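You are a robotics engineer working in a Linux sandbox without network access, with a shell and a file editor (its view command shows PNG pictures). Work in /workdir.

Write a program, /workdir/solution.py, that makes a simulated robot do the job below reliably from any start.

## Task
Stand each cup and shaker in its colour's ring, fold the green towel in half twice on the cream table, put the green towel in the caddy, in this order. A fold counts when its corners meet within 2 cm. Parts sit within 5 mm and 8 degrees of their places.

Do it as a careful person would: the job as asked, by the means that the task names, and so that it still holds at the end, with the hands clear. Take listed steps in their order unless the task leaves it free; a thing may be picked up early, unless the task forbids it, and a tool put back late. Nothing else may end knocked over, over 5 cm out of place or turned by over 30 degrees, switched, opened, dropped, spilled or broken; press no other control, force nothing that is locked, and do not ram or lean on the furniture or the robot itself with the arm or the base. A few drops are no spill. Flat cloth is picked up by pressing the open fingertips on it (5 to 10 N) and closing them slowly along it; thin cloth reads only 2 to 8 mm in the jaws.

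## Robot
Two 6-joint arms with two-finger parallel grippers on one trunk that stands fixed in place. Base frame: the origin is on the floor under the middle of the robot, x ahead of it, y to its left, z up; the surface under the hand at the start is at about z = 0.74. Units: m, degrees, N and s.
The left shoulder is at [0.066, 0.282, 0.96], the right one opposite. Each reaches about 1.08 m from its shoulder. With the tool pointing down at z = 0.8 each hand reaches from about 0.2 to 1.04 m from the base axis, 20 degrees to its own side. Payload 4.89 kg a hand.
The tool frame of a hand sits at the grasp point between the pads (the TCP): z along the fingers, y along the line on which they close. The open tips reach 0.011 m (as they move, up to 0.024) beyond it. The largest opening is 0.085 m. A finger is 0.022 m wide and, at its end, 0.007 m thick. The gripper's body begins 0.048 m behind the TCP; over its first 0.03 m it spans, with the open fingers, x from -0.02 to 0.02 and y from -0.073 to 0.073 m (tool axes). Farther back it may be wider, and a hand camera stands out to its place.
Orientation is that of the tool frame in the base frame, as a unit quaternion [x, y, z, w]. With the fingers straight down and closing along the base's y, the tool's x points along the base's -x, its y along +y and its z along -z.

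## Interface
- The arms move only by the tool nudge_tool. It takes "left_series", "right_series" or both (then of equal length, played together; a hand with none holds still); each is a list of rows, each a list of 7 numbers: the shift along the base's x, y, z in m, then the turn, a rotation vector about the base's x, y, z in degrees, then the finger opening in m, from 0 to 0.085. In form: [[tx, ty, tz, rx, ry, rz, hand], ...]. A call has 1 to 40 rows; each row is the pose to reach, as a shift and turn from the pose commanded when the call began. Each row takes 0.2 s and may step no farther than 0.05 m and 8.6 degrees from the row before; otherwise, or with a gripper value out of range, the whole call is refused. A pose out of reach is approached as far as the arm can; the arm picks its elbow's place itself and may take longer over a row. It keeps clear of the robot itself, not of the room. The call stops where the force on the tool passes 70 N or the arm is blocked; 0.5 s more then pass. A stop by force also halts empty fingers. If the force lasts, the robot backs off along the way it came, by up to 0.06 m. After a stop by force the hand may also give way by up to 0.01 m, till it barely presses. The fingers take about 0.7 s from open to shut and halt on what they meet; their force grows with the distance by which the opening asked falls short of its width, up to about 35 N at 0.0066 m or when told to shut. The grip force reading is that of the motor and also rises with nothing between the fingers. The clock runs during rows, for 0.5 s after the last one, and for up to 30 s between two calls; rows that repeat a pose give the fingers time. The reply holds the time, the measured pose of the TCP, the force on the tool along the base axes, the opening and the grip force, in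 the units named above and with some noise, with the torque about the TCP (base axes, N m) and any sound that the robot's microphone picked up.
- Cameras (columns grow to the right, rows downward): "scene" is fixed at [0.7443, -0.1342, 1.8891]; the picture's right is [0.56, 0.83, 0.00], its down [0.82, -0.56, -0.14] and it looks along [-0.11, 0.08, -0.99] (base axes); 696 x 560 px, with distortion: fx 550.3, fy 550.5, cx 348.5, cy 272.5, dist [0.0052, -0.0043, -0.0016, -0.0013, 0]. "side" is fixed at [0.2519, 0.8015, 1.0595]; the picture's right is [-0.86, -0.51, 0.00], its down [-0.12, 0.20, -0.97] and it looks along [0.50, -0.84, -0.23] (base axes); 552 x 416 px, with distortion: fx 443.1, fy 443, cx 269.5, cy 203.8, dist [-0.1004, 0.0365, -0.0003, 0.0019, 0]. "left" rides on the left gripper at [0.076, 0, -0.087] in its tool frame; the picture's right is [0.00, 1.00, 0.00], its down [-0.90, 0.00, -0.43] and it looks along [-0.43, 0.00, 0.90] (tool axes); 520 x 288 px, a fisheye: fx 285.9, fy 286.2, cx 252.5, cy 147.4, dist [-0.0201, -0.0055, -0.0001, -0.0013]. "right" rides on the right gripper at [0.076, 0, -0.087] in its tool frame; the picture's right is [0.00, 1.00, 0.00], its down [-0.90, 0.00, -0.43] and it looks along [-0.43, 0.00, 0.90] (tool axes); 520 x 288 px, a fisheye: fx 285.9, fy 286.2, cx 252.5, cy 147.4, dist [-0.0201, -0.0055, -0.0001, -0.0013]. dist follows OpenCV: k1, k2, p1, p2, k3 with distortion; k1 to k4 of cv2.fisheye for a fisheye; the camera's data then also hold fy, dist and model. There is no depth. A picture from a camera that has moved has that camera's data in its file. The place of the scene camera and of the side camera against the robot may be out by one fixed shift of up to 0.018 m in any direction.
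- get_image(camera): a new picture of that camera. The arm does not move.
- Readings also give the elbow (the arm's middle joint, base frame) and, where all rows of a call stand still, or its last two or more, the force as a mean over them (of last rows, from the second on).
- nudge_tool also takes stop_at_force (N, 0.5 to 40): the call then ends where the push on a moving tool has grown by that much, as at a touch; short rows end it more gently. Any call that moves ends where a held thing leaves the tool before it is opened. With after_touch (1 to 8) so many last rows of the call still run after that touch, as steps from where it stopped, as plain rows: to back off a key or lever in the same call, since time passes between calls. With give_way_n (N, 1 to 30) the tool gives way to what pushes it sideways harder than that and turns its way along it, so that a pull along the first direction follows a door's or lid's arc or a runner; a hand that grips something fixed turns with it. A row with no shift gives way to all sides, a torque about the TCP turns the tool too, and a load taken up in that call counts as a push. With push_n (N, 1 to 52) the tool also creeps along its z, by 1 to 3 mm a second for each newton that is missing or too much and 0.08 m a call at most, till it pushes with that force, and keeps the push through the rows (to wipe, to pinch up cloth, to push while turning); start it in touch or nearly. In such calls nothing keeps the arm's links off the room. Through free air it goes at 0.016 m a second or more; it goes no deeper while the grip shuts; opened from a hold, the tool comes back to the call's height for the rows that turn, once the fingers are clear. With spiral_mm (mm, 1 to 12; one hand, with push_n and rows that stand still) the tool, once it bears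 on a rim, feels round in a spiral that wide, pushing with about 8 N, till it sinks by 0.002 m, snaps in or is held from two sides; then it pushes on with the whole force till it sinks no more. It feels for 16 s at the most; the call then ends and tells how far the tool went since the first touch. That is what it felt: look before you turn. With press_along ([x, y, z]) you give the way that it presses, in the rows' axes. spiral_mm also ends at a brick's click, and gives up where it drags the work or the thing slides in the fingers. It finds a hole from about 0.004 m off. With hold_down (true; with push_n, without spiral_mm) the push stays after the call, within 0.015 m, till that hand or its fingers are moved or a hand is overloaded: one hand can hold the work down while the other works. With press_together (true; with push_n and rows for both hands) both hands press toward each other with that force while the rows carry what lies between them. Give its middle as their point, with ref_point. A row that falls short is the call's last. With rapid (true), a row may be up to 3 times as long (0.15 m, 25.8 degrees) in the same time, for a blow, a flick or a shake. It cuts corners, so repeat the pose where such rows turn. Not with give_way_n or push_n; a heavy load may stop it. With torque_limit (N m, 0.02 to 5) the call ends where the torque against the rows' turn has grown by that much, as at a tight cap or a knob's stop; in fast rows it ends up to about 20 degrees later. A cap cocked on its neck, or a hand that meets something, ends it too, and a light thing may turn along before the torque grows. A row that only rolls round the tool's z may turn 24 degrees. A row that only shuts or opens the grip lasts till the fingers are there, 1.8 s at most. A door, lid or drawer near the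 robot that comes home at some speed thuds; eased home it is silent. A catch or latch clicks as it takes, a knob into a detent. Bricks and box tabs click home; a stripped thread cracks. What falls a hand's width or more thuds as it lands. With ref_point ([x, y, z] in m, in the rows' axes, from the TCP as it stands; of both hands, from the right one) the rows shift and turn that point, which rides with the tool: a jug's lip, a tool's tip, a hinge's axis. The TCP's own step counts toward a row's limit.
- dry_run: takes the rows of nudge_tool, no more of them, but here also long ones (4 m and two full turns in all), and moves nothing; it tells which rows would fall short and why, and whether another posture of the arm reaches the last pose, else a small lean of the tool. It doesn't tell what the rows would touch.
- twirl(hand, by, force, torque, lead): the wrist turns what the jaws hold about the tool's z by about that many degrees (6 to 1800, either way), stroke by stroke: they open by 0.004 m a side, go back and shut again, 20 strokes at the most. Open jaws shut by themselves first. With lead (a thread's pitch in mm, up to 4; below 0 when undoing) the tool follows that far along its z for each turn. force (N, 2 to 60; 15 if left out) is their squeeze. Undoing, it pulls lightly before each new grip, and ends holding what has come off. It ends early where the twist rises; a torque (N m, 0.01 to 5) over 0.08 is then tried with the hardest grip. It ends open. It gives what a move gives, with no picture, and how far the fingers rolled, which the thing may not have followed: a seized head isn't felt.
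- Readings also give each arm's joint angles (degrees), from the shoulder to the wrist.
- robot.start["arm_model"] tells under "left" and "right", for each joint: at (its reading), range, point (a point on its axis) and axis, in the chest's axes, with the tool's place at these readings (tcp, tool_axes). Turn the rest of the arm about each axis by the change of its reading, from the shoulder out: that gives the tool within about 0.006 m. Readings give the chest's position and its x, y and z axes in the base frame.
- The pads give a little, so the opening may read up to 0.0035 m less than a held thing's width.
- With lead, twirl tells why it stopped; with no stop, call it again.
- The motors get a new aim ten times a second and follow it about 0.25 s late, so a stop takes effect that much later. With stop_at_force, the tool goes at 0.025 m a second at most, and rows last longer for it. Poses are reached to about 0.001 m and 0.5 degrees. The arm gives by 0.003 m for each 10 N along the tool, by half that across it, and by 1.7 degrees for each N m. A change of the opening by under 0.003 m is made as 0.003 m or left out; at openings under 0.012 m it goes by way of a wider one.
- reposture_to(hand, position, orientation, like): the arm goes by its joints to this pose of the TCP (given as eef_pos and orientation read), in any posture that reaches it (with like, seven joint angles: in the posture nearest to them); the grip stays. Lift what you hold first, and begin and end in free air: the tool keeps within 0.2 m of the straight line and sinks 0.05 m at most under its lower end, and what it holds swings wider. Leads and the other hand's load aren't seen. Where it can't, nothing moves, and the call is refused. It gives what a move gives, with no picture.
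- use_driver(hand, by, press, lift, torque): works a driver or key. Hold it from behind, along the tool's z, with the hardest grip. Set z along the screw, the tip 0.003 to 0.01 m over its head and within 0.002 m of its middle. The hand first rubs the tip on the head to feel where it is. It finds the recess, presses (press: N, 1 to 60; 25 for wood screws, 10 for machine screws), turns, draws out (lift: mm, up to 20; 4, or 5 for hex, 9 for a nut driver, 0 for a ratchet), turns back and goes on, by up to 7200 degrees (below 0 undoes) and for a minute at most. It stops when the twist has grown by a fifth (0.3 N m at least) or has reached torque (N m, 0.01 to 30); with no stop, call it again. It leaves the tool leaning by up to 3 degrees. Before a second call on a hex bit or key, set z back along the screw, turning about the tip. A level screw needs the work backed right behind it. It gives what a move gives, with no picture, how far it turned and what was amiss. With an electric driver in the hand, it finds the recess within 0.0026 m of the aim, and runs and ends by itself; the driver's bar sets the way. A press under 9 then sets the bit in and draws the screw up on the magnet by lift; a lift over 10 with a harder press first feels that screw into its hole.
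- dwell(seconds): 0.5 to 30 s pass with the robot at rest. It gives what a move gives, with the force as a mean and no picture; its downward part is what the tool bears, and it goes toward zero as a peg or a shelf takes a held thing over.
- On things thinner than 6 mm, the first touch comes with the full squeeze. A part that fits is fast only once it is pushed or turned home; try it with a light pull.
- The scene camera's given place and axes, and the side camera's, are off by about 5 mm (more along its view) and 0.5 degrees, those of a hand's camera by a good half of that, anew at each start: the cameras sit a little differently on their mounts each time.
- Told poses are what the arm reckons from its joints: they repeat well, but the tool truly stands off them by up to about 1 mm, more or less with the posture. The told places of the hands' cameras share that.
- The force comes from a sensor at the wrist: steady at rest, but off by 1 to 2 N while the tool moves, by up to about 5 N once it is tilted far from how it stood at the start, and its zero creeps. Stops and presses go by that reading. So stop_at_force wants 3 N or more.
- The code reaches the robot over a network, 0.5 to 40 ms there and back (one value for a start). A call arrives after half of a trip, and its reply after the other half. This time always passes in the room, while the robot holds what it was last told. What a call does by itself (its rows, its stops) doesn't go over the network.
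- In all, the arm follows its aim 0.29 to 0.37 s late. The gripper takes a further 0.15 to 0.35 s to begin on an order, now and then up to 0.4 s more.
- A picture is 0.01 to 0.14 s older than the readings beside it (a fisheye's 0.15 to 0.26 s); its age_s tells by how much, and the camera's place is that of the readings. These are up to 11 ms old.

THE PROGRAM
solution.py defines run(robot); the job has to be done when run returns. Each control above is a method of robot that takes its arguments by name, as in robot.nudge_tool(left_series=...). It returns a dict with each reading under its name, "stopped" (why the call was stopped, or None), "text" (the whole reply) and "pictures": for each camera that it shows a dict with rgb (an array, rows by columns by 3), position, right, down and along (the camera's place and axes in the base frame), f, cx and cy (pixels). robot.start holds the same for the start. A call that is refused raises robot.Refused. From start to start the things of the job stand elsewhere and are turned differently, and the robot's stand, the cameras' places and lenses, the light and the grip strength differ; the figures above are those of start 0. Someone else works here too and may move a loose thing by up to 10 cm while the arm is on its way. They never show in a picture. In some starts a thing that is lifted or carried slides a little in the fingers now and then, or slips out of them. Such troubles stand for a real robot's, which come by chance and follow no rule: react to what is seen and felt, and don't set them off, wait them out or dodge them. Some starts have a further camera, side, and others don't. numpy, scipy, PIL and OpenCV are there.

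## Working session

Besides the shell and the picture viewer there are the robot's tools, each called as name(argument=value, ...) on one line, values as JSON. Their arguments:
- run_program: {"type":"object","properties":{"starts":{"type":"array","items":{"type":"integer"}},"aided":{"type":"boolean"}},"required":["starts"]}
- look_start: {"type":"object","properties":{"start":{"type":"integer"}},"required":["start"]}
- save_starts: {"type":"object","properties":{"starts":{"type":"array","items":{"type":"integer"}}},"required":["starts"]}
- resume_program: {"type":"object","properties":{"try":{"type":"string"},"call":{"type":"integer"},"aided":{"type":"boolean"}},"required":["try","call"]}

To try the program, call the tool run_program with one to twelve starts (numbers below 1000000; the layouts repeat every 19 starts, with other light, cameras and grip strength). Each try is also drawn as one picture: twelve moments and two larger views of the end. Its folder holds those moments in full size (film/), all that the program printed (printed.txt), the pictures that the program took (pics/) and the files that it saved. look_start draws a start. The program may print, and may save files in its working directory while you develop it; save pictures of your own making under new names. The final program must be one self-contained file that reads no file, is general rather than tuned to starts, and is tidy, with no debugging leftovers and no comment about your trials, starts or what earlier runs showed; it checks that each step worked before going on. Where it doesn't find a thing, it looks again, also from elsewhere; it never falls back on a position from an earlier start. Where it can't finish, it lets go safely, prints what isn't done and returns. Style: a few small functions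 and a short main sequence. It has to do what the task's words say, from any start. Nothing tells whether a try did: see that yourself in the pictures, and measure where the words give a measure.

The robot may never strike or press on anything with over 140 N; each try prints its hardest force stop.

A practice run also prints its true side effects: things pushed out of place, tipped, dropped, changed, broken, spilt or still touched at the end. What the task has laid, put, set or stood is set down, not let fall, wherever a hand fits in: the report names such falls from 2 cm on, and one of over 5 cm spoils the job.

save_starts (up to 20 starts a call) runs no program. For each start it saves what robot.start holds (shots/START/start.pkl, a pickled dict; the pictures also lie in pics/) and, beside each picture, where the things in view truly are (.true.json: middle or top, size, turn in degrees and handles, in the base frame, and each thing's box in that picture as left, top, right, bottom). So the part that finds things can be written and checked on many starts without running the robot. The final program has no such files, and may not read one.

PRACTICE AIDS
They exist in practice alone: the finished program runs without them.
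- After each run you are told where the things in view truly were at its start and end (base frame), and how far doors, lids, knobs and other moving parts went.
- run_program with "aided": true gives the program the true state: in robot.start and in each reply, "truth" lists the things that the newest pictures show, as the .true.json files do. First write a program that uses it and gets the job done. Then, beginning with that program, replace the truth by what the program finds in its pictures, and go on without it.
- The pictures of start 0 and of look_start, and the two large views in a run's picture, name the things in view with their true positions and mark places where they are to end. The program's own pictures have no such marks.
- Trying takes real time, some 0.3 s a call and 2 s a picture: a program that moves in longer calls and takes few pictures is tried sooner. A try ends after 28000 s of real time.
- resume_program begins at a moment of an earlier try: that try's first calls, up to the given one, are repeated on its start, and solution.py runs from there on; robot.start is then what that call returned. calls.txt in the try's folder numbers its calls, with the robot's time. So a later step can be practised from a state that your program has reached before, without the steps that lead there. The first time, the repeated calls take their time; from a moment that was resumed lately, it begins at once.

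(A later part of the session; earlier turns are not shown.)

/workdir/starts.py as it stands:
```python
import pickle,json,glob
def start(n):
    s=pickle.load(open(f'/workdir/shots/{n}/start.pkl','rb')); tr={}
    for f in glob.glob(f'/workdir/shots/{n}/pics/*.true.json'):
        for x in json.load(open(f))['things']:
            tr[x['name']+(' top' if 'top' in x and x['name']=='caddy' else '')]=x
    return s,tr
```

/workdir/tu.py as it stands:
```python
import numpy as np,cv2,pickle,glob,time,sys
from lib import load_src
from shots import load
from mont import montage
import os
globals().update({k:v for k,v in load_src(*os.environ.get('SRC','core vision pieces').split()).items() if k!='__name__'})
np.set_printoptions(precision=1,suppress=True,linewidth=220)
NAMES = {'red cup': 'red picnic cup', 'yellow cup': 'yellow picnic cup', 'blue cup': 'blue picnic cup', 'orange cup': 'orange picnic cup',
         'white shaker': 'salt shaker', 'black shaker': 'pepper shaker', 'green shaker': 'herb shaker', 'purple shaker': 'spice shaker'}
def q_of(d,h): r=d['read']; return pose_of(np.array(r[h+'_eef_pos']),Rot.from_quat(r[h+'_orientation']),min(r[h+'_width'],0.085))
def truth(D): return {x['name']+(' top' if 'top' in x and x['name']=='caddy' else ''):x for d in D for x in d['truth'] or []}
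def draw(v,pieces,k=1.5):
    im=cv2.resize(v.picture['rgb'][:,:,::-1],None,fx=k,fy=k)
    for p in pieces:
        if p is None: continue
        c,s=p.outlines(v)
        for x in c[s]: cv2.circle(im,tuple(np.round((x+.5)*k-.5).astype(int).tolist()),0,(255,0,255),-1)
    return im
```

```bash
cd /workdir && cat src/exp14.py src/full.py src/dev.py; cat tw.py
```

```text
STARTS = [57, 59, 61, 62, 64, 65, 67, 69, 70, 71, 73, 75]
IDX = STARTS.index(START) if START in STARTS else 0
FOLD_LEANS = ((0, 40)[IDX // 2 % 2], (45, 60)[IDX % 2])
EXTRA = (0.0, 0.005, 0.005)[IDX % 3]
PEEL = [IDX // 3]; NESTED = [False]; LIGHT = [False]
log('VAR', FOLD_LEANS, EXTRA, PEEL)
_half = halving_line
def halving_line(outline, folds):
    s = _half(outline, folds); NESTED[0] = True
    if folds: s['left'] = s['left'] + EXTRA * unit(s['right'] - s['left'])
    return s
_corner = corner_pinch
def corner_pinch(outline, tip):
    room = ROOM[0]; held = holding(room); LIGHT[0] = False
    if not NESTED[0] or (held and norm(tip - room.at[held[0]][:2]) > 0.37): return _corner(outline, tip)
    v = PEEL[0]; u = outline.inward(tip); LIGHT[0] = 'light' if v == 3 else True
    if v < 2:
        d, inset, w = ((0.035, 0.004, 0.046), (0.03, 0.008, 0.038))[v]
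        return edge_pinch(tip + d * turned(u, -45) + (inset - EDGE_INSET) * turned(u, 45), turned(u, 45), w)
    inset, w = ((0.02, 0.038), (0.036, 0.046))[v - 2]
    return Pinch(tip + inset * u, bearing(u), w)
_tips = Outline.tips
def tips(s):
    t = _tips(s)
    if NESTED[0] and TAG[0].endswith('pinch_a_tip'):
        c = tc3(ROOM[0])[:, :2]; t = sorted(t, key=lambda p: norm(c - p).min() - 0.02 * s.squareness(p))
    return t
Outline.tips = tips
_press = press
def press(room, pinches, force=PRESS):
    if LIGHT[0] != 'light': return _press(room, pinches)
    room.move({h: [p.pose(0.025)] for h, p in pinches.items()}, hold=2)
    free = {h: room.force(h)[2] for h in pinches}
    room.move({h: [p.pose(0.0)] for h, p in pinches.items()}, step=0.003, stop_at_force=3)
    for _ in range(8):
        room.reply = room.robot.dwell(seconds=0.5)
        excess = {h: room.force(h)[2] - free[h] - 1.5 for h in pinches}
        if max(map(abs, excess.values())) < 0.6: return
        room.move({h: [raised(room.at[h], 0.0004 * e)] for h, e in excess.items()})
_pinch = pinch
def pinch(room, pinches):
    was = tc3(room); n = room.robot.n
    try: _pinch(room, pinches)
    finally: light, LIGHT[0] = LIGHT[0], False
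    if light:
        h, p = list(pinches.items())[0]; room.go(h, raised(room.at[h], 0.05)); room.pictures('scene', h); c = tc3(room)
        log('PEEL', PEEL[0], 'calls', room.robot.n - n, 'w', mm(room.width(h)), 'before', [mm(np.append(turned(x[:2] - p.xy, -p.inward), x[2] - 0.741)) for x in was], 'z now', mm(c[:, 2] - 0.741))
_short_edge = take_short_edge
def take_short_edge(room):
    NESTED[0] = False; _short_edge(room)
def AFTER(room):
    for _ in range(3):
        log('AGAIN'); put_towel_away(room)

# ---- logging of a whole run (development only)
def mm(x): return np.round(1e3 * np.asarray(x)).astype(int).tolist()
def tc3(room): return np.array(room.robot.truth['green towel']['own_corners']) if 'green towel' in room.robot.truth else np.zeros((4, 3))
def apart(c): return mm([norm(c[i] - c[j]) for i, j in ((0, 1), (2, 3), (0, 3), (1, 2), (0, 2), (1, 3))])
class Enough(Exception): pass
ROOM = []; CUT = [4300]
_print = print
def print(*a): log('PRINT', *a); _print(*a)
_init = Room.__init__
def init(s, robot):
    _init(s, Spy(robot)); ROOM.append(s); pickle.dump((s.table, s.white, s.mount), open('room.pkl', 'wb'))
Room.__init__ = init
_look = Room.look
def look(s, *c):
    if time.time() - _T0 > CUT[0]: raise Enough()
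    return _look(s, *c)
Room.look = look
_flaws = Outline.flaws
def flaws(s, long, short):
    r = _flaws(s, long, short); c = tc3(ROOM[0])
    log('STATE', [x[0] for x in SIZES].index(long), TAG[0].split('/')[-1], 'area %.2f' % (s.area / long / short), *map(mm, r), 'true', apart(c), 'z', mm(c[:, 2] - 0.741)); return r
Outline.flaws = flaws
_turn = turn_abreast
def turn_abreast(room, goal):
    _turn(room, goal)
    if TAG[0].endswith('/fold'):
        room.pictures('scene'); c = tc3(room); m = (room.at['left'][:3] + room.at['right'][:3]) / 2
        way = bearing(room.at['left'] - room.at['right']) - 90
        log('NOTE hang', [mm(np.append(turned(p[:2] - m[:2], -way), p[2] - m[2])) for p in c])
_release = release
def release(room, hands, *a):
    if TAG[0].endswith('/fold'):
        room.pictures('scene', *HANDS); c = tc3(room); m = (room.at['left'][:2] + room.at['right'][:2]) / 2; way = bearing(room.at['left'] - room.at['right']) - 90
        log('NOTE laid', [mm(np.append(turned(p[:2] - m, -way), p[2] - 0.741)) for p in c], np.round(room.at['left'][3:5]), np.round(room.at['right'][3:5]))
    _release(room, hands, *a)
_stretch = stretch
def stretch(room, *a):
    r = _stretch(room, *a); room.pictures('scene'); c = tc3(room)
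    log('NOTE span', r, *[mm(norm(c - room.at[h][:3])) for h in HANDS]); return r
trace('pinch', 'find_towel', 'pinch_a_tip', 'take_tail', 'take_diagonal', 'take_short_edge', 'lay_flat', 'turn_over', 'fold', 'stow', 'check_stowed', 'let_go_of_towel',
      'move_piece', 'take', 'look_closely', 'insert', 'bring', 'look_in_hand', 'set_down', 'put_aside', 'locate_pieces', 'locate_caddy', 'check_rings')
_stand, _away, _run = stand_pieces, put_towel_away, run
def stand_pieces(room):
    tag('P'); _stand(room); log('PIECES DONE')
_note = Room.note
def note(s, p):
    _note(s, p); log('NOTED', _short(p), p.name in s.placed)
Room.note = note
def put_towel_away(room):
    tag('T'); _away(room); log('TOWEL DONE', apart(tc3(room)), mm(tc3(room) - tc3(room).mean(0)))
def run(robot):
    try: _run(robot); AFTER(ROOM[0])
    except Enough: log('ENOUGH')
def AFTER(room): pass

# ---- development only
import time, pickle, builtins
_LOG = open('log.txt', 'a')
_T0 = time.time()
def log(*a):
    _LOG.write(' '.join(str(np.round(x, 4).tolist()) if isinstance(x, (np.ndarray, float)) else str(x) for x in a) + '\n'); _LOG.flush()
class Spy:
    def __init__(s, robot):
        s.r = robot; s.start = robot.start; s.Refused = robot.Refused; s.n = 0; s.truth = {}; s.last = robot.start
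        s.note(robot.start)
    def note(s, o):
        for x in o.get('truth', []) or []:
            s.truth[x['name'] + (' top' if 'top' in x and x['name'] == 'caddy' else '')] = x
    def __getattr__(s, name):
        f = getattr(s.r, name)
        def call(**kw):
            t = time.time(); s.n += 1
            o = f(**kw); s.note(o)
            if name == 'get_image':
                p = dict(o['pictures'][kw['camera']]); p['rgb'] = cv2.imencode('.png', p['rgb'][:, :, ::-1])[1]
                with open('shots.pkl', 'ab') as fh:
                    pickle.dump(dict(n=s.n, cam=kw['camera'], pic=p, truth=o.get('truth'), read={k: v for k, v in s.last.items() if k not in ('pictures', 'text', 'truth')}, tag=TAG[0]), fh)
                tw = [x for x in o.get('truth') or [] if 'own_corners' in x]
                log('#%d' % s.n, 'pic', kw['camera'], TAG[0], *([tw[0]['own_corners'], tw[0]['lies_open']] if tw and ('towel' in TAG[0] or TAG[0].startswith('T')) else []))
            elif 't' in o:
                s.last = o
                hs = [h for h in HANDS if h + '_series' in kw] or HANDS
                log('#%d' % s.n, name[:5], 't=%.1f real=%.0f' % (o['t'], time.time() - _T0), {k: v for k, v in kw.items() if 'series' not in k} or '', (o['stopped'] or '')[:90],
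                    *['| %s %s F%s w%.4f' % (h[0], o[h + '_eef_pos'], o[h + '_force'], o[h + '_width']) for h in hs], *[l for l in o['text'].split('\n') if 'sound' in l or 'heard' in l])
            return o
        return call
TAG = ['']
def tag(t):
    TAG[0] = t; log('==', t)

import os, functools, traceback
START = int(os.getcwd().split('start')[-1].split('_')[0]) if 'start' in os.getcwd() else 0
def _short(x):
    if isinstance(x, (np.ndarray, float)): return str(np.round(x, 3).tolist())
    if isinstance(x, dict): return '{' + ', '.join(f'{k}: {_short(v)}' for k, v in x.items()) + '}'
    if isinstance(x, (list, tuple)): return '(' + ', '.join(map(_short, x)) + ')'
    if type(x).__name__ == 'Piece': return f'{x.name} {_short(x.centre)} {_short(x.axis)}'
    return str(x) if isinstance(x, (str, int, bool, type(None))) else ''
def trace(*names):
    for name in names:
        def wrap_(f, name=name):
            def g(*a, **k):
                old = TAG[0]; TAG[0] = old + '/' + name; log('==', TAG[0], *map(_short, a), _short(k) if k else '')
                try:
                    r = f(*a, **k)
                    if r is not None and _short(r): log('=>', name, _short(r))
                    return r
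                except Exception as e:
                    log('!!', name, type(e).__name__, e); raise
                finally: TAG[0] = old
            return g
        globals()[name] = wrap_(globals()[name])
def NOTE(*a): log('NOTE', *a)
import os; os.environ.setdefault('SRC','core vision pieces move room cloth')
from tu import *
from starts import start
def looks(run):
    """yield (n, tag, views, truth, table) for each look of the hand cameras"""
    import re
    D=load(run); n=int(run.split('start')[1]); 
    if os.path.exists(run+'/room.pkl'): T,W,M=pickle.load(open(run+'/room.pkl','rb'))
    else:
        s,t=start(n); P=s['pictures']; T=find_table(P['scene']); W=table_colours(P,T)
        M={h:find_mount([P[h]],[pose_of(np.array(s[h+'_eef_pos']),Rot.from_quat(s[h+'_orientation']),0.085)]) for h in HANDS}
        pickle.dump((T,W,M),open(run+'/room.pkl','wb'))
    groups=[]
    for d in D:
        if groups and groups[-1][-1]['n']==d['n']-1: groups[-1].append(d)
        else: groups.append([d])
    for g in groups:
        def views(g=g): return [View(mounted(d['pic'],q_of(d,d['cam']),M[d['cam']]) if d['cam'] in HANDS else d['pic'],W[d['cam']],[q_of(d,h) for h in HANDS]) for d in g]
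        yield g[-1]['n'],g[0]['tag'],[d['cam'] for d in g],views,truth(g),T
def ortho(V,c,half=(0.25,0.3),cell=0.001):
    G=Grid(c,half,cell); best=np.full(G.xy.shape[:2],9.); im=np.zeros(G.xy.shape[:2]+(3,),np.uint8)
    for v in V:
        d=norm(G.xy-v.picture['position'][:2])+5*(G.view(v.picture,v.clear,0.742)<0.99)
        im[d<best]=G.view(v.picture,v.picture['rgb'],0.742)[d<best][:,::-1]; best=np.minimum(d,best)
    return G,im
def px(G,xy): return tuple(np.round((np.asarray(xy)[:2]-G.origin)/G.cell)[::-1].astype(int).tolist())
def show(im,text):
    im=im[::-1,::-1].copy(); cv2.putText(im,text,(4,20),0,0.65,(255,0,0),2); return im
if __name__=='__main__':
    ims=[]
    for r in sys.argv[4:]:
      for run in sorted(glob.glob('runs/'+r)):
        for n,tag,cams,views,tr,T in looks(run):
            if eval(sys.argv[3],dict(n=n,tag=tag,cams=cams,s=int(run.split('start')[1]))):
                t=tr.get('green towel'); V=views()
                try: c=Outline(V,T).centre
                except Mishap: continue
                G,im=ortho(V,c,float(os.environ.get('HALF',0.27)))
                for k,p in enumerate(t['own_corners'] if t else []): cv2.circle(im,px(G,p),4,[(0,0,255),(0,255,255),(255,0,0),(255,0,255)][k],2)
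                ims.append(show(im,f"{run.split('start')[1]}#{n} {tag.split('/')[-2] if '/' in tag else tag}"))
    montage('v/o.png',ims,int(sys.argv[1]),int(sys.argv[2])); print(len(ims))
```

```bash
cd /workdir && for s in 57 59 61 62 64 65; do echo "== $s"; grep -E '^(PEEL|NOTE span|STATE|NOTE (hang|laid)|PRINT|AGAIN|TOWEL)' runs/028_start$s/log.txt | cut -c1-200; done
```

```text
== 57
NOTE span 0.4736 [257, 509, 381, 50] [435, 58, 286, 513]
NOTE span 0.2678 [285, 431, 341, 51] [51, 276, 313, 303]
STATE 0 T area 0.86 [6, 6, 1, 5] [-52, -2, -84, 7] true [373, 326, 339, 332, 465, 502] z [4, 2, 2, 0]
STATE 0 T area 0.88 [4, 3, 1, 7] [-61, 2, -57, 7] true [374, 371, 333, 336, 502, 499] z [2, 0, 0, 2]
NOTE hang [[21, -167, -243], [6, -164, -246], [-7, 170, -244], [18, 166, -246]]
NOTE laid [[-208, -168, 0], [-221, -165, 2], [-215, 172, 0], [-210, 169, 0]] [0.0, 0.0] [0.0, 0.0]
STATE 1 fold area 0.97 [5, 8, 2, 1] [5, -9, 2, -9] true [14, 6, 337, 337, 341, 334] z [0, 2, 0, 0]
NOTE hang [[-26, 101, -172], [-43, 109, -158], [-22, 107, -171], [-25, 103, -170]]
NOTE laid [[-171, 103, 1], [-165, 111, 5], [-156, 111, 1], [-166, 104, 0]] [45.0, 0.0] [45.0, 0.0]
STATE 2 fold area 1.03 [10, 18, 11, 6] [5, 10, 1, 9] true [11, 12, 5, 10, 17, 9] z [1, 5, 1, 0]
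PRINT Trying again: the towel's corners do not meet
PEEL 0 calls 10 w 2 before [[-8, 29, 1], [-3, 37, 5], [6, 38, 1], [-4, 30, 0]] z now [1, 48, 2, 0]
NOTE span 0.4736 [411, 42, 321, 481] [272, 475, 338, 38]
NOTE span 0.3023 [282, 40, 326, 421] [77, 295, 56, 271]
STATE 0 T area 0.40 [11, 15, 22, 14] [-28, -72, -235, -84] true [415, 316, 227, 171, 246, 438] z [2, 0, 3, 0]
STATE 0 T area 0.67 [13, 22, 3, 15] [9, -105, -38, -100] true [422, 465, 220, 157, 507, 451] z [13, 1, 7, 20]
STATE 0 T area 0.77 [8, 9, 24, 4] [4, -81, -15, -62] true [469, 450, 173, 205, 513, 480] z [9, 0, 8, 29]
STATE 0 T area 0.80 [5, 11, 18, 4] [0, -67, 3, -61] true [461, 472, 190, 211, 511, 505] z [6, 2, 4, 14]
PRINT Trying again: the towel does not come to lie flat
NOTE span 0.4743 [473, 262, 48, 391] [41, 414, 520, 260]
NOTE span 0.2803 [395, 285, 50, 349] [240, 64, 313, 318]
STATE 0 T area 0.85 [20, 1, 6, 2] [-62, 6, -85, 3] true [355, 328, 312, 313, 512, 408] z [7, 0, 0, 22]
STATE 0 T area 0.88 [3, 14, 2, 4] [-48, 6, -79, 4] true [357, 367, 326, 314, 509, 455] z [1, 1, 1, 19]
STATE 0 T area 0.89 [18, 2, 1, 3] [-56, 2, -56, 5] true [354, 383, 328, 317, 505, 473] z [6, 0, 1, 18]
STATE 0 T area 0.88 [2, 13, 0, 2] [-48, 5, -74, 4] true [360, 365, 327, 315, 507, 460] z [2, 1, 1, 19]
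PRINT Trying again: the towel does not come to lie flat
NOTE span 0.4738 [516, 257, 44, 393] [42, 408, 513, 279]
NOTE span 0.2603 [460, 254, 44, 324] [281, 62, 299, 324]
== 59
PRINT Trying again: the arm was stopped on its way
NOTE span 0.4736 [255, 511, 371, 35] [436, 59, 292, 504]
NOTE span 0.2726 [291, 433, 345, 41] [55, 275, 320, 293]
STATE 0 T area 0.89 [4, 2, 1, 0] [-49, 3, -55, 0] true [374, 374, 333, 336, 499, 505] z [0, 2, 2, 0]
NOTE hang [[-11, -164, -246], [11, -166, -247], [4, 170, -247], [-5, 170, -245]]
NOTE laid [[-218, -165, 4], [-211, -168, 0], [-211, 170, 0], [-219, 170, 0]] [0.0, 0.0] [0.0, 0.0]
STATE 1 fold area 1.01 [3, 7, 2, 1] [6, -1, 5, -1] true [9, 8, 334, 338, 335, 337] z [4, 0, 0, 0]
NOTE hang [[-65, 110, -149], [-38, 106, -165], [-33, 112, -167], [-23, 116, -165]]
NOTE laid [[-168, 117, 7], [-171, 111, 2], [-166, 116, 2], [-158, 119, 0]] [60.0, 0.0] [60.0, 0.0]
STATE 2 fold area 1.01 [7, 6, 11, 6] [-2, 6, -2, 6] true [8, 10, 13, 7, 6, 16] z [7, 2, 1, 0]
STATE 2 check_stowed area 0.98 [13, 6, 1, 1] [12, -9, -20, 11] true [6, 9, 14, 7, 7, 16] z [14, 10, 8, 6]
TOWEL DONE [6, 9, 14, 7, 7, 16] [[0, -3, 5], [-4, -5, 1], [-1, 1, -1], [5, 8, -3]]
PRINT Done.
AGAIN
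PEEL 0 calls 11 w 2 before [[-3, 32, 14], [-7, 30, 10], [-4, 36, 8], [2, 43, 6]] z now [55, 10, 8, 6]
NOTE span 0.4744 [481, 261, 50, 234] [40, 425, 520, 312]
NOTE span 0.2496 [453, 261, 51, 267] [289, 56, 285, 283]
STATE 0 T area 0.67 [10, 1, 2, 13] [-60, -48, -85, -85] true [365, 254, 236, 229, 326, 431] z [1, 0, 0, 5]
STATE 0 T area 0.67 [5, 8, 16, 43] [-70, -77, -89, -40] true [354, 324, 245, 188, 372, 427] z [0, 0, 2, 6]
STATE 0 T area 0.72 [1, 2, 9, 10] [-53, -46, -85, -61] true [379, 293, 243, 287, 420, 430] z [5, 0, 0, 22]
STATE 0 T area 0.73 [7, 9, 3, 1] [-41, -65, -84, -40] true [376, 378, 261, 302, 490, 449] z [1, 2, 0, 4]
PRINT Trying again: the towel does not come to lie flat
NOTE span 0.474 [517, 274, 25, 412] [44, 408, 494, 275]
NOTE span 0.2683 [463, 273, 25, 354] [284, 48, 293, 316]
STATE 0 T area 0.88 [3, 3, 4, 2] [-59, 2, -63, 6] true [372, 371, 335, 331, 503, 495] z [8, 0, 4, 2]
NOTE hang [[14, -170, -246], [-16, -161, -244], [-9, 172, -244], [7, 163, -245]]
NOTE laid [[-211, -172, 4], [-221, -162, 2], [-220, 171, 5], [-215, 165, 0]] [0.0, 0.0] [0.0, 0.0]
STATE 1 fold area 0.96 [3, 12, 1, 1] [9, -14, 3, -11] true [14, 9, 337, 333, 343, 327] z [4, 2, 5, 0]
NOTE hang [[-31, 106, -164], [-48, 111, -145], [-18, 115, -164], [-29, 106, -166]]
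NOTE laid [[-172, 108, 5], [-155, 116, 7], [-156, 115, 0], [-170, 105, 1]] [60.0, 0.0] [60.0, 0.0]
STATE 2 fold area 1.07 [11, 10, 12, 4] [4, 5, 4, 14] true [18, 19, 6, 8, 18, 20] z [6, 8, 0, 1]
PRINT Trying again: the towel's corners do not meet
PEEL 0 calls 11 w 3 before [[-3, 40, 6], [14, 45, 8], [14, 44, 0], [-3, 36, 1]] z now [8, 68, 0, 0]
NOTE span 0.4736 [301, 479, 350, 61] [375, 36, 308, 488]
PRINT Trying again: the towel slipped
NOTE span 0.4158 [246, 446, 324, 51] [381, 31, 290, 429]
== 61
NOTE span 0.4727 [411, 61, 290, 484] [275, 510, 375, 18]
NOTE span 0.291 [373, 65, 302, 462] [320, 312, 54, 278]
STATE 0 T area 0.88 [4, 1, 3, 2] [-55, 1, -68, 7] true [373, 357, 330, 333, 499, 487] z [2, 0, 0, 2]
STATE 0 T area 0.90 [6, 4, 2, 3] [-48, 6, -52, 3] true [369, 367, 336, 333, 500, 495] z [0, 2, 2, 3]
NOTE hang [[-22, 170, -233], [-10, 166, -242], [-7, -170, -241], [-24, -167, -233]]
NOTE laid [[-220, 178, 0], [-223, 175, 0], [-235, -162, 1], [-231, -158, 6]] [2.0, -13.0] [29.0, -28.0]
STATE 1 fold area 1.02 [6, 7, 1, 7] [6, 4, 4, 4] true [4, 7, 336, 337, 340, 333] z [0, 0, 1, 6]
NOTE hang [[-2, 121, -168], [74, -4, -205], [-39, 33, -203], [-44, 115, -161]]
NOTE laid [[-160, 121, 2], [-140, 5, 0], [-258, -12, 1], [-167, 114, 5]] [45.0, 0.0] [45.0, 0.0]
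STATE 2 fold area 1.29 [105, 29, 10, 11] [44, 31, 1, 110] true [118, 155, 11, 119, 165, 113] z [3, 0, 1, 5]
PRINT Trying again: the towel's corners do not meet
PEEL 0 calls 10 w 2 before [[4, 44, 3], [1, -74, 0], [-118, -68, 1], [-5, 38, 5]] z now [3, 0, 0, 52]
NOTE span 0.4736 [403, 52, 284, 483] [268, 516, 389, 42]
NOTE span 0.28 [354, 52, 284, 427] [324, 319, 44, 267]
STATE 0 T area 0.81 [7, 1, 21, 19] [-67, -34, -77, 17] true [375, 366, 230, 327, 419, 500] z [1, 0, 0, 0]
STATE 0 T area 0.87 [4, 9, 2, 9] [-49, 2, -75, 1] true [365, 345, 326, 330, 469, 497] z [10, 1, 4, 3]
STATE 0 T area 0.89 [2, 2, 4, 1] [-58, 2, -58, 7] true [370, 373, 327, 332, 494, 499] z [6, 0, 0, 5]
NOTE hang [[-5, 169, -231], [-44, 164, -232], [-32, -167, -231], [-7, -158, -241]]
NOTE laid [[-213, 179, 0], [-221, 177, 5], [-234, -158, 2], [-233, -154, 1]] [2.0, -13.0] [28.0, -28.0]
STATE 1 fold area 0.98 [7, 7, 2, 2] [6, -6, 7, -12] true [9, 5, 332, 335, 337, 330] z [0, 4, 2, 1]
NOTE hang [[35, 9, -204], [-23, 105, -168], [-32, 113, -159], [-30, 11, -204]]
NOTE laid [[-172, 24, 0], [-146, 118, 1], [-165, 111, 0], [-230, 3, 8]] [45.0, -0.0] [45.0, 0.0]
STATE 2 fold area 1.15 [73, 7, 14, 8] [-1, 18, 9, 72] true [98, 128, 63, 20, 88, 143] z [0, 1, 0, 8]
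PRINT Trying again: the towel's corners do not meet
PEEL 0 calls 11 w 10 before [[56, 18, 0], [134, 78, 1], [115, 84, 0], [-4, 37, 8]] z now [6, 0, 0, 43]
NOTE span 0.4723 [375, 47, 285, 453] [308, 515, 395, 44]
NOTE span 0.3024 [46, 294, 321, 300] [319, 491, 382, 48]
STATE 0 T area 0.87 [4, 5, 5, 6] [-55, 5, -74, 1] true [359, 339, 329, 329, 472, 487] z [7, 2, 2, 13]
STATE 0 T area 0.88 [5, 6, 1, 4] [-64, 5, -56, 5] true [367, 377, 323, 332, 492, 498] z [7, 0, 0, 21]
NOTE hang [[-9, 168, -235], [-38, 165, -234], [-31, -167, -234], [-23, -159, -240]]
NOTE laid [[-215, 179, 2], [-221, 176, 5], [-235, -157, 6], [-233, -155, 4]] [2.0, -13.0] [29.0, -28.0]
STATE 1 fold area 0.99 [5, 5, 4, 5] [3, 0, 4, -6] true [9, 3, 334, 332, 336, 330] z [1, 4, 6, 4]
NOTE hang [[-17, 109, -171], [-11, 115, -166], [-35, 120, -151], [-31, 111, -153]]
NOTE laid [[-167, 114, 0], [-148, 119, 0], [-166, 118, 4], [-161, 113, 3]] [45.0, 0.0] [45.0, -0.0]
STATE 2 fold area 1.01 [7, 9, 18, 2] [-8, 11, 5, 4] true [20, 6, 6, 18, 6, 16] z [0, 0, 4, 3]
PRINT Trying again: the towel's corners do not meet
PEEL 0 calls 10 w 2 before [[-4, 35, 0], [16, 39, 0], [-2, 39, 4], [1, 33, 3]] z now [0, 0, 50, 11]
NOTE span 0.4736 [34, 295, 480, 270] [503, 322, 40, 405]
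NOTE span 0.2554 [34, 276, 430, 268] [269, 335, 279, 46]
== 62
PRINT Trying again: the yellow cup is not where it was
NOTE span 0.4736 [266, 510, 405, 56] [413, 39, 274, 513]
NOTE span 0.2871 [301, 463, 374, 56] [54, 272, 332, 317]
STATE 0 T area 0.90 [4, 1, 1, 3] [-52, 2, -52, 6] true [373, 374, 334, 335, 500, 503] z [1, 2, 2, 0]
NOTE hang [[-43, -165, -229], [-6, -166, -240], [-17, 169, -241], [-39, 169, -230]]
NOTE laid [[-234, -162, 5], [-234, -166, 0], [-232, 171, 0], [-228, 173, 1]] [15.0, -21.0] [28.0, -28.0]
STATE 1 fold area 1.02 [4, 5, 2, 5] [5, 3, 2, 4] true [7, 4, 335, 337, 333, 339] z [5, 0, 0, 1]
NOTE hang [[-49, 115, -150], [-22, 114, -166], [-21, 118, -167], [-9, 115, -166]]
NOTE laid [[-166, 119, 9], [-175, 117, 2], [-169, 120, 1], [-161, 118, 0]] [60.0, 0.0] [60.0, -0.0]
STATE 2 fold area 1.04 [7, 6, 4, 6] [2, 3, 2, 9] true [10, 8, 10, 7, 7, 14] z [8, 2, 1, 0]
STATE 2 check_stowed area 0.97 [9, 4, 1, 2] [7, -11, -14, 7] true [13, 6, 13, 7, 13, 13] z [15, 9, 8, 7]
TOWEL DONE [13, 6, 13, 7, 13, 13] [[5, -5, 5], [-6, -3, -1], [-2, 3, -2], [4, 5, -3]]
PRINT Done.
AGAIN
PEEL 1 calls 11 w 2 before [[3, 27, 15], [-8, 29, 9], [-4, 35, 8], [2, 37, 7]] z now [59, 9, 9, 8]
NOTE span 0.4736 [475, 230, 51, 253] [38, 444, 522, 315]
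NOTE span 0.2455 [431, 254, 50, 264] [272, 52, 272, 313]
PRINT Trying again: the towel lies in a heap
NOTE span 0.4726 [497, 279, 32, 382] [24, 420, 503, 280]
NOTE span 0.2762 [458, 291, 40, 324] [270, 56, 310, 302]
STATE 0 T area 0.83 [5, 5, 7, 5] [-55, -14, -97, 6] true [376, 386, 245, 333, 500, 451] z [8, 0, 7, 2]
STATE 0 T area 0.89 [3, 17, 3, 3] [-52, 3, -52, 3] true [374, 360, 317, 332, 503, 475] z [8, 2, 11, 0]
STATE 0 T area 0.88 [3, 1, 0, 4] [-57, 2, -61, 6] true [376, 380, 328, 332, 501, 502] z [12, 0, 6, 3]
NOTE hang [[-5, -168, -240], [-23, -163, -236], [-32, 171, -231], [9, 153, -226]]
NOTE laid [[-233, -167, 2], [-237, -159, 2], [-226, 173, 18], [-215, 165, 9]] [15.0, -21.0] [28.0, -28.0]
STATE 1 fold area 0.98 [7, 7, 2, 2] [7, -4, 1, -7] true [9, 16, 333, 332, 340, 325] z [2, 3, 18, 9]
NOTE hang [[-45, 75, -156], [-46, 81, -146], [-9, 111, -164], [-35, 103, -162]]
NOTE laid [[-169, 76, 15], [-161, 81, 14], [-162, 113, 0], [-162, 104, 14]] [60.0, 0.0] [60.0, 0.0]
STATE 2 fold area 1.04 [12, 19, 8, 4] [21, 4, -4, 6] true [10, 17, 29, 35, 41, 23] z [15, 13, 0, 14]
PRINT Trying again: the towel's corners do not meet
PEEL 1 calls 16 w 5 before [[-13, -7, 15], [-5, -1, 13], [-10, 31, 0], [-9, 22, 14]] z now [81, 96, 47, 63]
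PRINT Trying again: the towel is not in view
PEEL 1 calls 11 w 4 before [[-20, -5, 51], [-14, -4, 60], [-6, -17, 19], [11, 10, 31]] z now [81, 85, 24, 62]
PRINT Trying again: the towel is not in view
PEEL 1 calls 10 w 4 before [[-7, -57, 28], [-2, -61, 26], [-9, 21, 0], [26, -13, 36]] z now [11, 15, 33, 43]
== 64
PRINT Trying again: the orange cup is not where it was
NOTE span 0.4734 [253, 517, 413, 61] [433, 52, 86, 505]
NOTE span 0.2209 [246, 381, 345, 63] [58, 298, 281, 261]
STATE 0 T area 0.87 [3, 1, 1, 4] [-50, -11, -65, 4] true [374, 361, 333, 331, 495, 496] z [2, 2, 1, 6]
NOTE hang [[-21, -169, -241], [10, -170, -245], [17, 164, -244], [-8, 158, -242]]
NOTE laid [[-220, -173, 4], [-215, -170, 0], [-214, 167, 0], [-221, 161, 7]] [0.0, -0.0] [0.0, -0.0]
STATE 1 fold area 1.01 [9, 4, 4, 1] [6, 3, 2, 0] true [6, 11, 334, 337, 340, 332] z [4, 0, 0, 7]
NOTE hang [[-54, 115, -154], [-29, 112, -167], [-28, 112, -172], [4, 113, -164]]
NOTE laid [[-163, 121, 6], [-168, 113, 3], [-169, 113, 2], [-149, 117, 0]] [45.0, 0.0] [45.0, -0.0]
STATE 2 fold area 1.02 [3, 8, 3, 6] [-5, 7, 2, 5] true [10, 20, 16, 2, 11, 20] z [7, 4, 2, 0]
STATE 2 check_stowed area 1.00 [13, 6, 1, 2] [9, -6, -16, 15] true [9, 19, 13, 2, 10, 20] z [13, 9, 8, 6]
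TOWEL DONE [9, 19, 13, 2, 10, 20] [[2, 0, 4], [-5, -4, 0], [-6, -2, -1], [11, 7, -3]]
PRINT Done.
AGAIN
PEEL 1 calls 11 w 3 before [[0, 31, 13], [-7, 28, 9], [-8, 30, 8], [10, 37, 6]] z now [69, 63, 9, 6]
PEEL 1 calls 10 w 4 before [[312, -96, 29], [317, -95, 22], [80, -34, 0], [87, -62, 0]] z now [27, 19, 1, 0]
NOTE span 0.3696 [371, 378, 220, 207] [37, 45, 319, 333]
PEEL 1 calls 11 w 2 before [[1, -27, 0], [-9, 35, 0], [221, -129, 2], [205, -111, 0]] z now [0, 46, 1, 0]
NOTE span 0.4025 [376, 411, 257, 202] [171, 52, 322, 424]
NOTE span 0.4735 [263, 477, 162, 67] [408, 57, 314, 515]
NOTE span 0.2317 [247, 390, 257, 55] [51, 278, 344, 245]
STATE 0 T area 0.83 [11, 3, 1, 19] [-51, -29, -81, 9] true [370, 328, 313, 317, 482, 458] z [8, 4, 0, 0]
STATE 0 T area 0.87 [6, 1, 4, 4] [-58, 1, -67, 3] true [371, 363, 327, 329, 499, 486] z [7, 6, 0, 2]
NOTE hang [[-1, -174, -241], [-8, -166, -244], [8, 161, -245], [19, 146, -239]]
NOTE laid [[-208, -175, 3], [-214, -169, 7], [-221, 163, 0], [-198, 141, 0]] [0.0, 0.0] [0.0, 0.0]
STATE 1 fold area 0.97 [5, 9, 1, 1] [8, -17, 7, -4] true [10, 32, 316, 332, 338, 310] z [2, 7, 0, 0]
PRINT Trying again: the towel's corners do not meet
PEEL 1 calls 10 w 2 before [[8, -307, 2], [2, -301, 7], [-9, 31, 0], [14, 8, 0]] z now [4, 4, 50, 0]
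NOTE span 0.4743 [498, 293, 41, 422] [25, 371, 483, 263]
NOTE span 0.2709 [295, 319, 266, 42] [30, 317, 427, 282]
STATE 0 T area 0.88 [2, 7, 5, 1] [-53, 2, -57, -2] true [369, 366, 324, 330, 494, 490] z [16, 8, 3, 0]
NOTE hang [[-29, -167, -240], [11, -166, -243], [30, 158, -243], [0, 155, -238]]
NOTE laid [[-218, -171, 15], [-211, -169, 6], [-214, 166, 0], [-215, 159, 0]] [0.0, 0.0] [0.0, 0.0]
STATE 1 fold area 1.00 [5, 3, 2, 1] [8, 1, 2, -4] true [11, 7, 328, 335, 336, 327] z [15, 6, 0, 0]
NOTE hang [[-64, 116, -156], [-34, 1, -201], [28, 41, -205], [-22, 101, -163]]
NOTE laid [[-163, 117, 14], [-230, -14, 7], [-173, 38, 0], [-139, 101, 3]] [45.0, 0.0] [45.0, 0.0]
== 65
NOTE span 0.4736 [262, 510, 376, 48] [429, 60, 289, 514]
NOTE span 0.2667 [285, 445, 356, 53] [57, 278, 324, 294]
STATE 0 T area 0.90 [14, 0, 2, 5] [-50, -2, -50, 7] true [372, 368, 333, 333, 493, 502] z [4, 2, 8, 0]
STATE 0 T area 0.88 [2, 5, 1, 1] [-58, 5, -63, 2] true [371, 373, 333, 338, 498, 504] z [5, 0, 0, 2]
NOTE hang [[13, -169, -245], [-5, -168, -246], [-5, 169, -244], [16, 163, -245]]
NOTE laid [[-207, -169, 0], [-222, -168, 4], [-220, 170, 0], [-210, 166, 0]] [0.0, 0.0] [0.0, 0.0]
STATE 1 fold area 0.97 [4, 7, 3, 1] [3, -7, 3, -8] true [17, 11, 334, 338, 339, 334] z [0, 4, 0, 0]
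NOTE hang [[-95, -110, -212], [-45, 98, -151], [-38, 104, -164], [61, -66, -205]]
NOTE laid [[-272, -146, 3], [-170, 97, 3], [-163, 98, 0], [-132, -83, 12]] [60.0, 0.0] [60.0, -0.0]
STATE 2 fold area 1.46 [8, 19, 63, 57] [77, 62, 95, 19] true [264, 184, 154, 8, 268, 184] z [3, 3, 0, 12]
PRINT Trying again: the towel's corners do not meet
PEEL 1 calls 10 w 2 before [[-10, 33, 3], [253, 61, 3], [257, 55, 0], [113, -58, 12]] z now [47, 3, 0, 3]
NOTE span 0.4733 [485, 280, 44, 271] [41, 407, 516, 299]
NOTE span 0.2857 [474, 292, 43, 286] [282, 58, 311, 307]
STATE 0 T area 0.86 [30, 3, 4, 0] [-59, 7, -58, -12] true [376, 383, 315, 333, 505, 493] z [6, 0, 5, 13]
STATE 0 T area 0.90 [2, 8, 2, 2] [-49, 2, -51, 4] true [375, 368, 329, 334, 505, 491] z [2, 2, 7, 9]
NOTE hang [[-14, -170, -246], [15, -161, -246], [5, 172, -244], [-5, 160, -241]]
NOTE laid [[-223, -163, 4], [-207, -157, 0], [-198, 178, 1], [-208, 165, 11]] [0.0, 0.0] [0.0, 0.0]
STATE 1 fold area 1.00 [15, 7, 1, 9] [10, -1, 2, -4] true [17, 18, 328, 335, 342, 323] z [4, 0, 2, 11]
NOTE hang [[-44, 115, -152], [-58, -16, -205], [22, 8, -205], [-27, 101, -158]]
NOTE laid [[-169, 111, 2], [-241, -64, 0], [-184, 9, 2], [-159, 107, 0]] [60.0, -0.0] [60.0, 0.0]
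STATE 2 fold area 1.22 [37, 46, 17, 7] [30, 51, 2, 31] true [188, 100, 11, 92, 103, 187] z [2, 0, 2, 0]
PRINT Trying again: the towel's corners do not meet
PEEL 1 calls 10 w 2 before [[-10, 32, 2], [-90, -138, 0], [-29, -69, 2], [0, 27, 0]] z now [46, 0, 2, 0]
NOTE span 0.4736 [43, 382, 512, 303] [482, 291, 40, 366]
NOTE span 0.303 [43, 377, 491, 315] [309, 333, 283, 52]
STATE 0 T area 0.87 [4, 15, 3, 8] [-52, 4, -78, 3] true [350, 362, 327, 314, 495, 462] z [3, 1, 0, 0]
STATE 0 T area 0.86 [2, 16, 2, 14] [-64, 2, -66, 2] true [351, 350, 322, 318, 497, 451] z [4, 0, 2, 2]
STATE 0 T area 0.87 [5, 12, 3, 5] [-55, 4, -74, 3] true [349, 362, 329, 321, 495, 468] z [1, 1, 0, 0]
STATE 0 T area 0.88 [3, 17, 1, 4] [-59, 1, -55, 5] true [353, 374, 329, 318, 499, 474] z [4, 0, 0, 3]
PRINT Trying again: the towel does not come to lie flat
NOTE span 0.4733 [391, 46, 273, 486] [278, 505, 418, 27]
NOTE span 0.2736 [344, 42, 279, 445] [303, 291, 38, 285]
```

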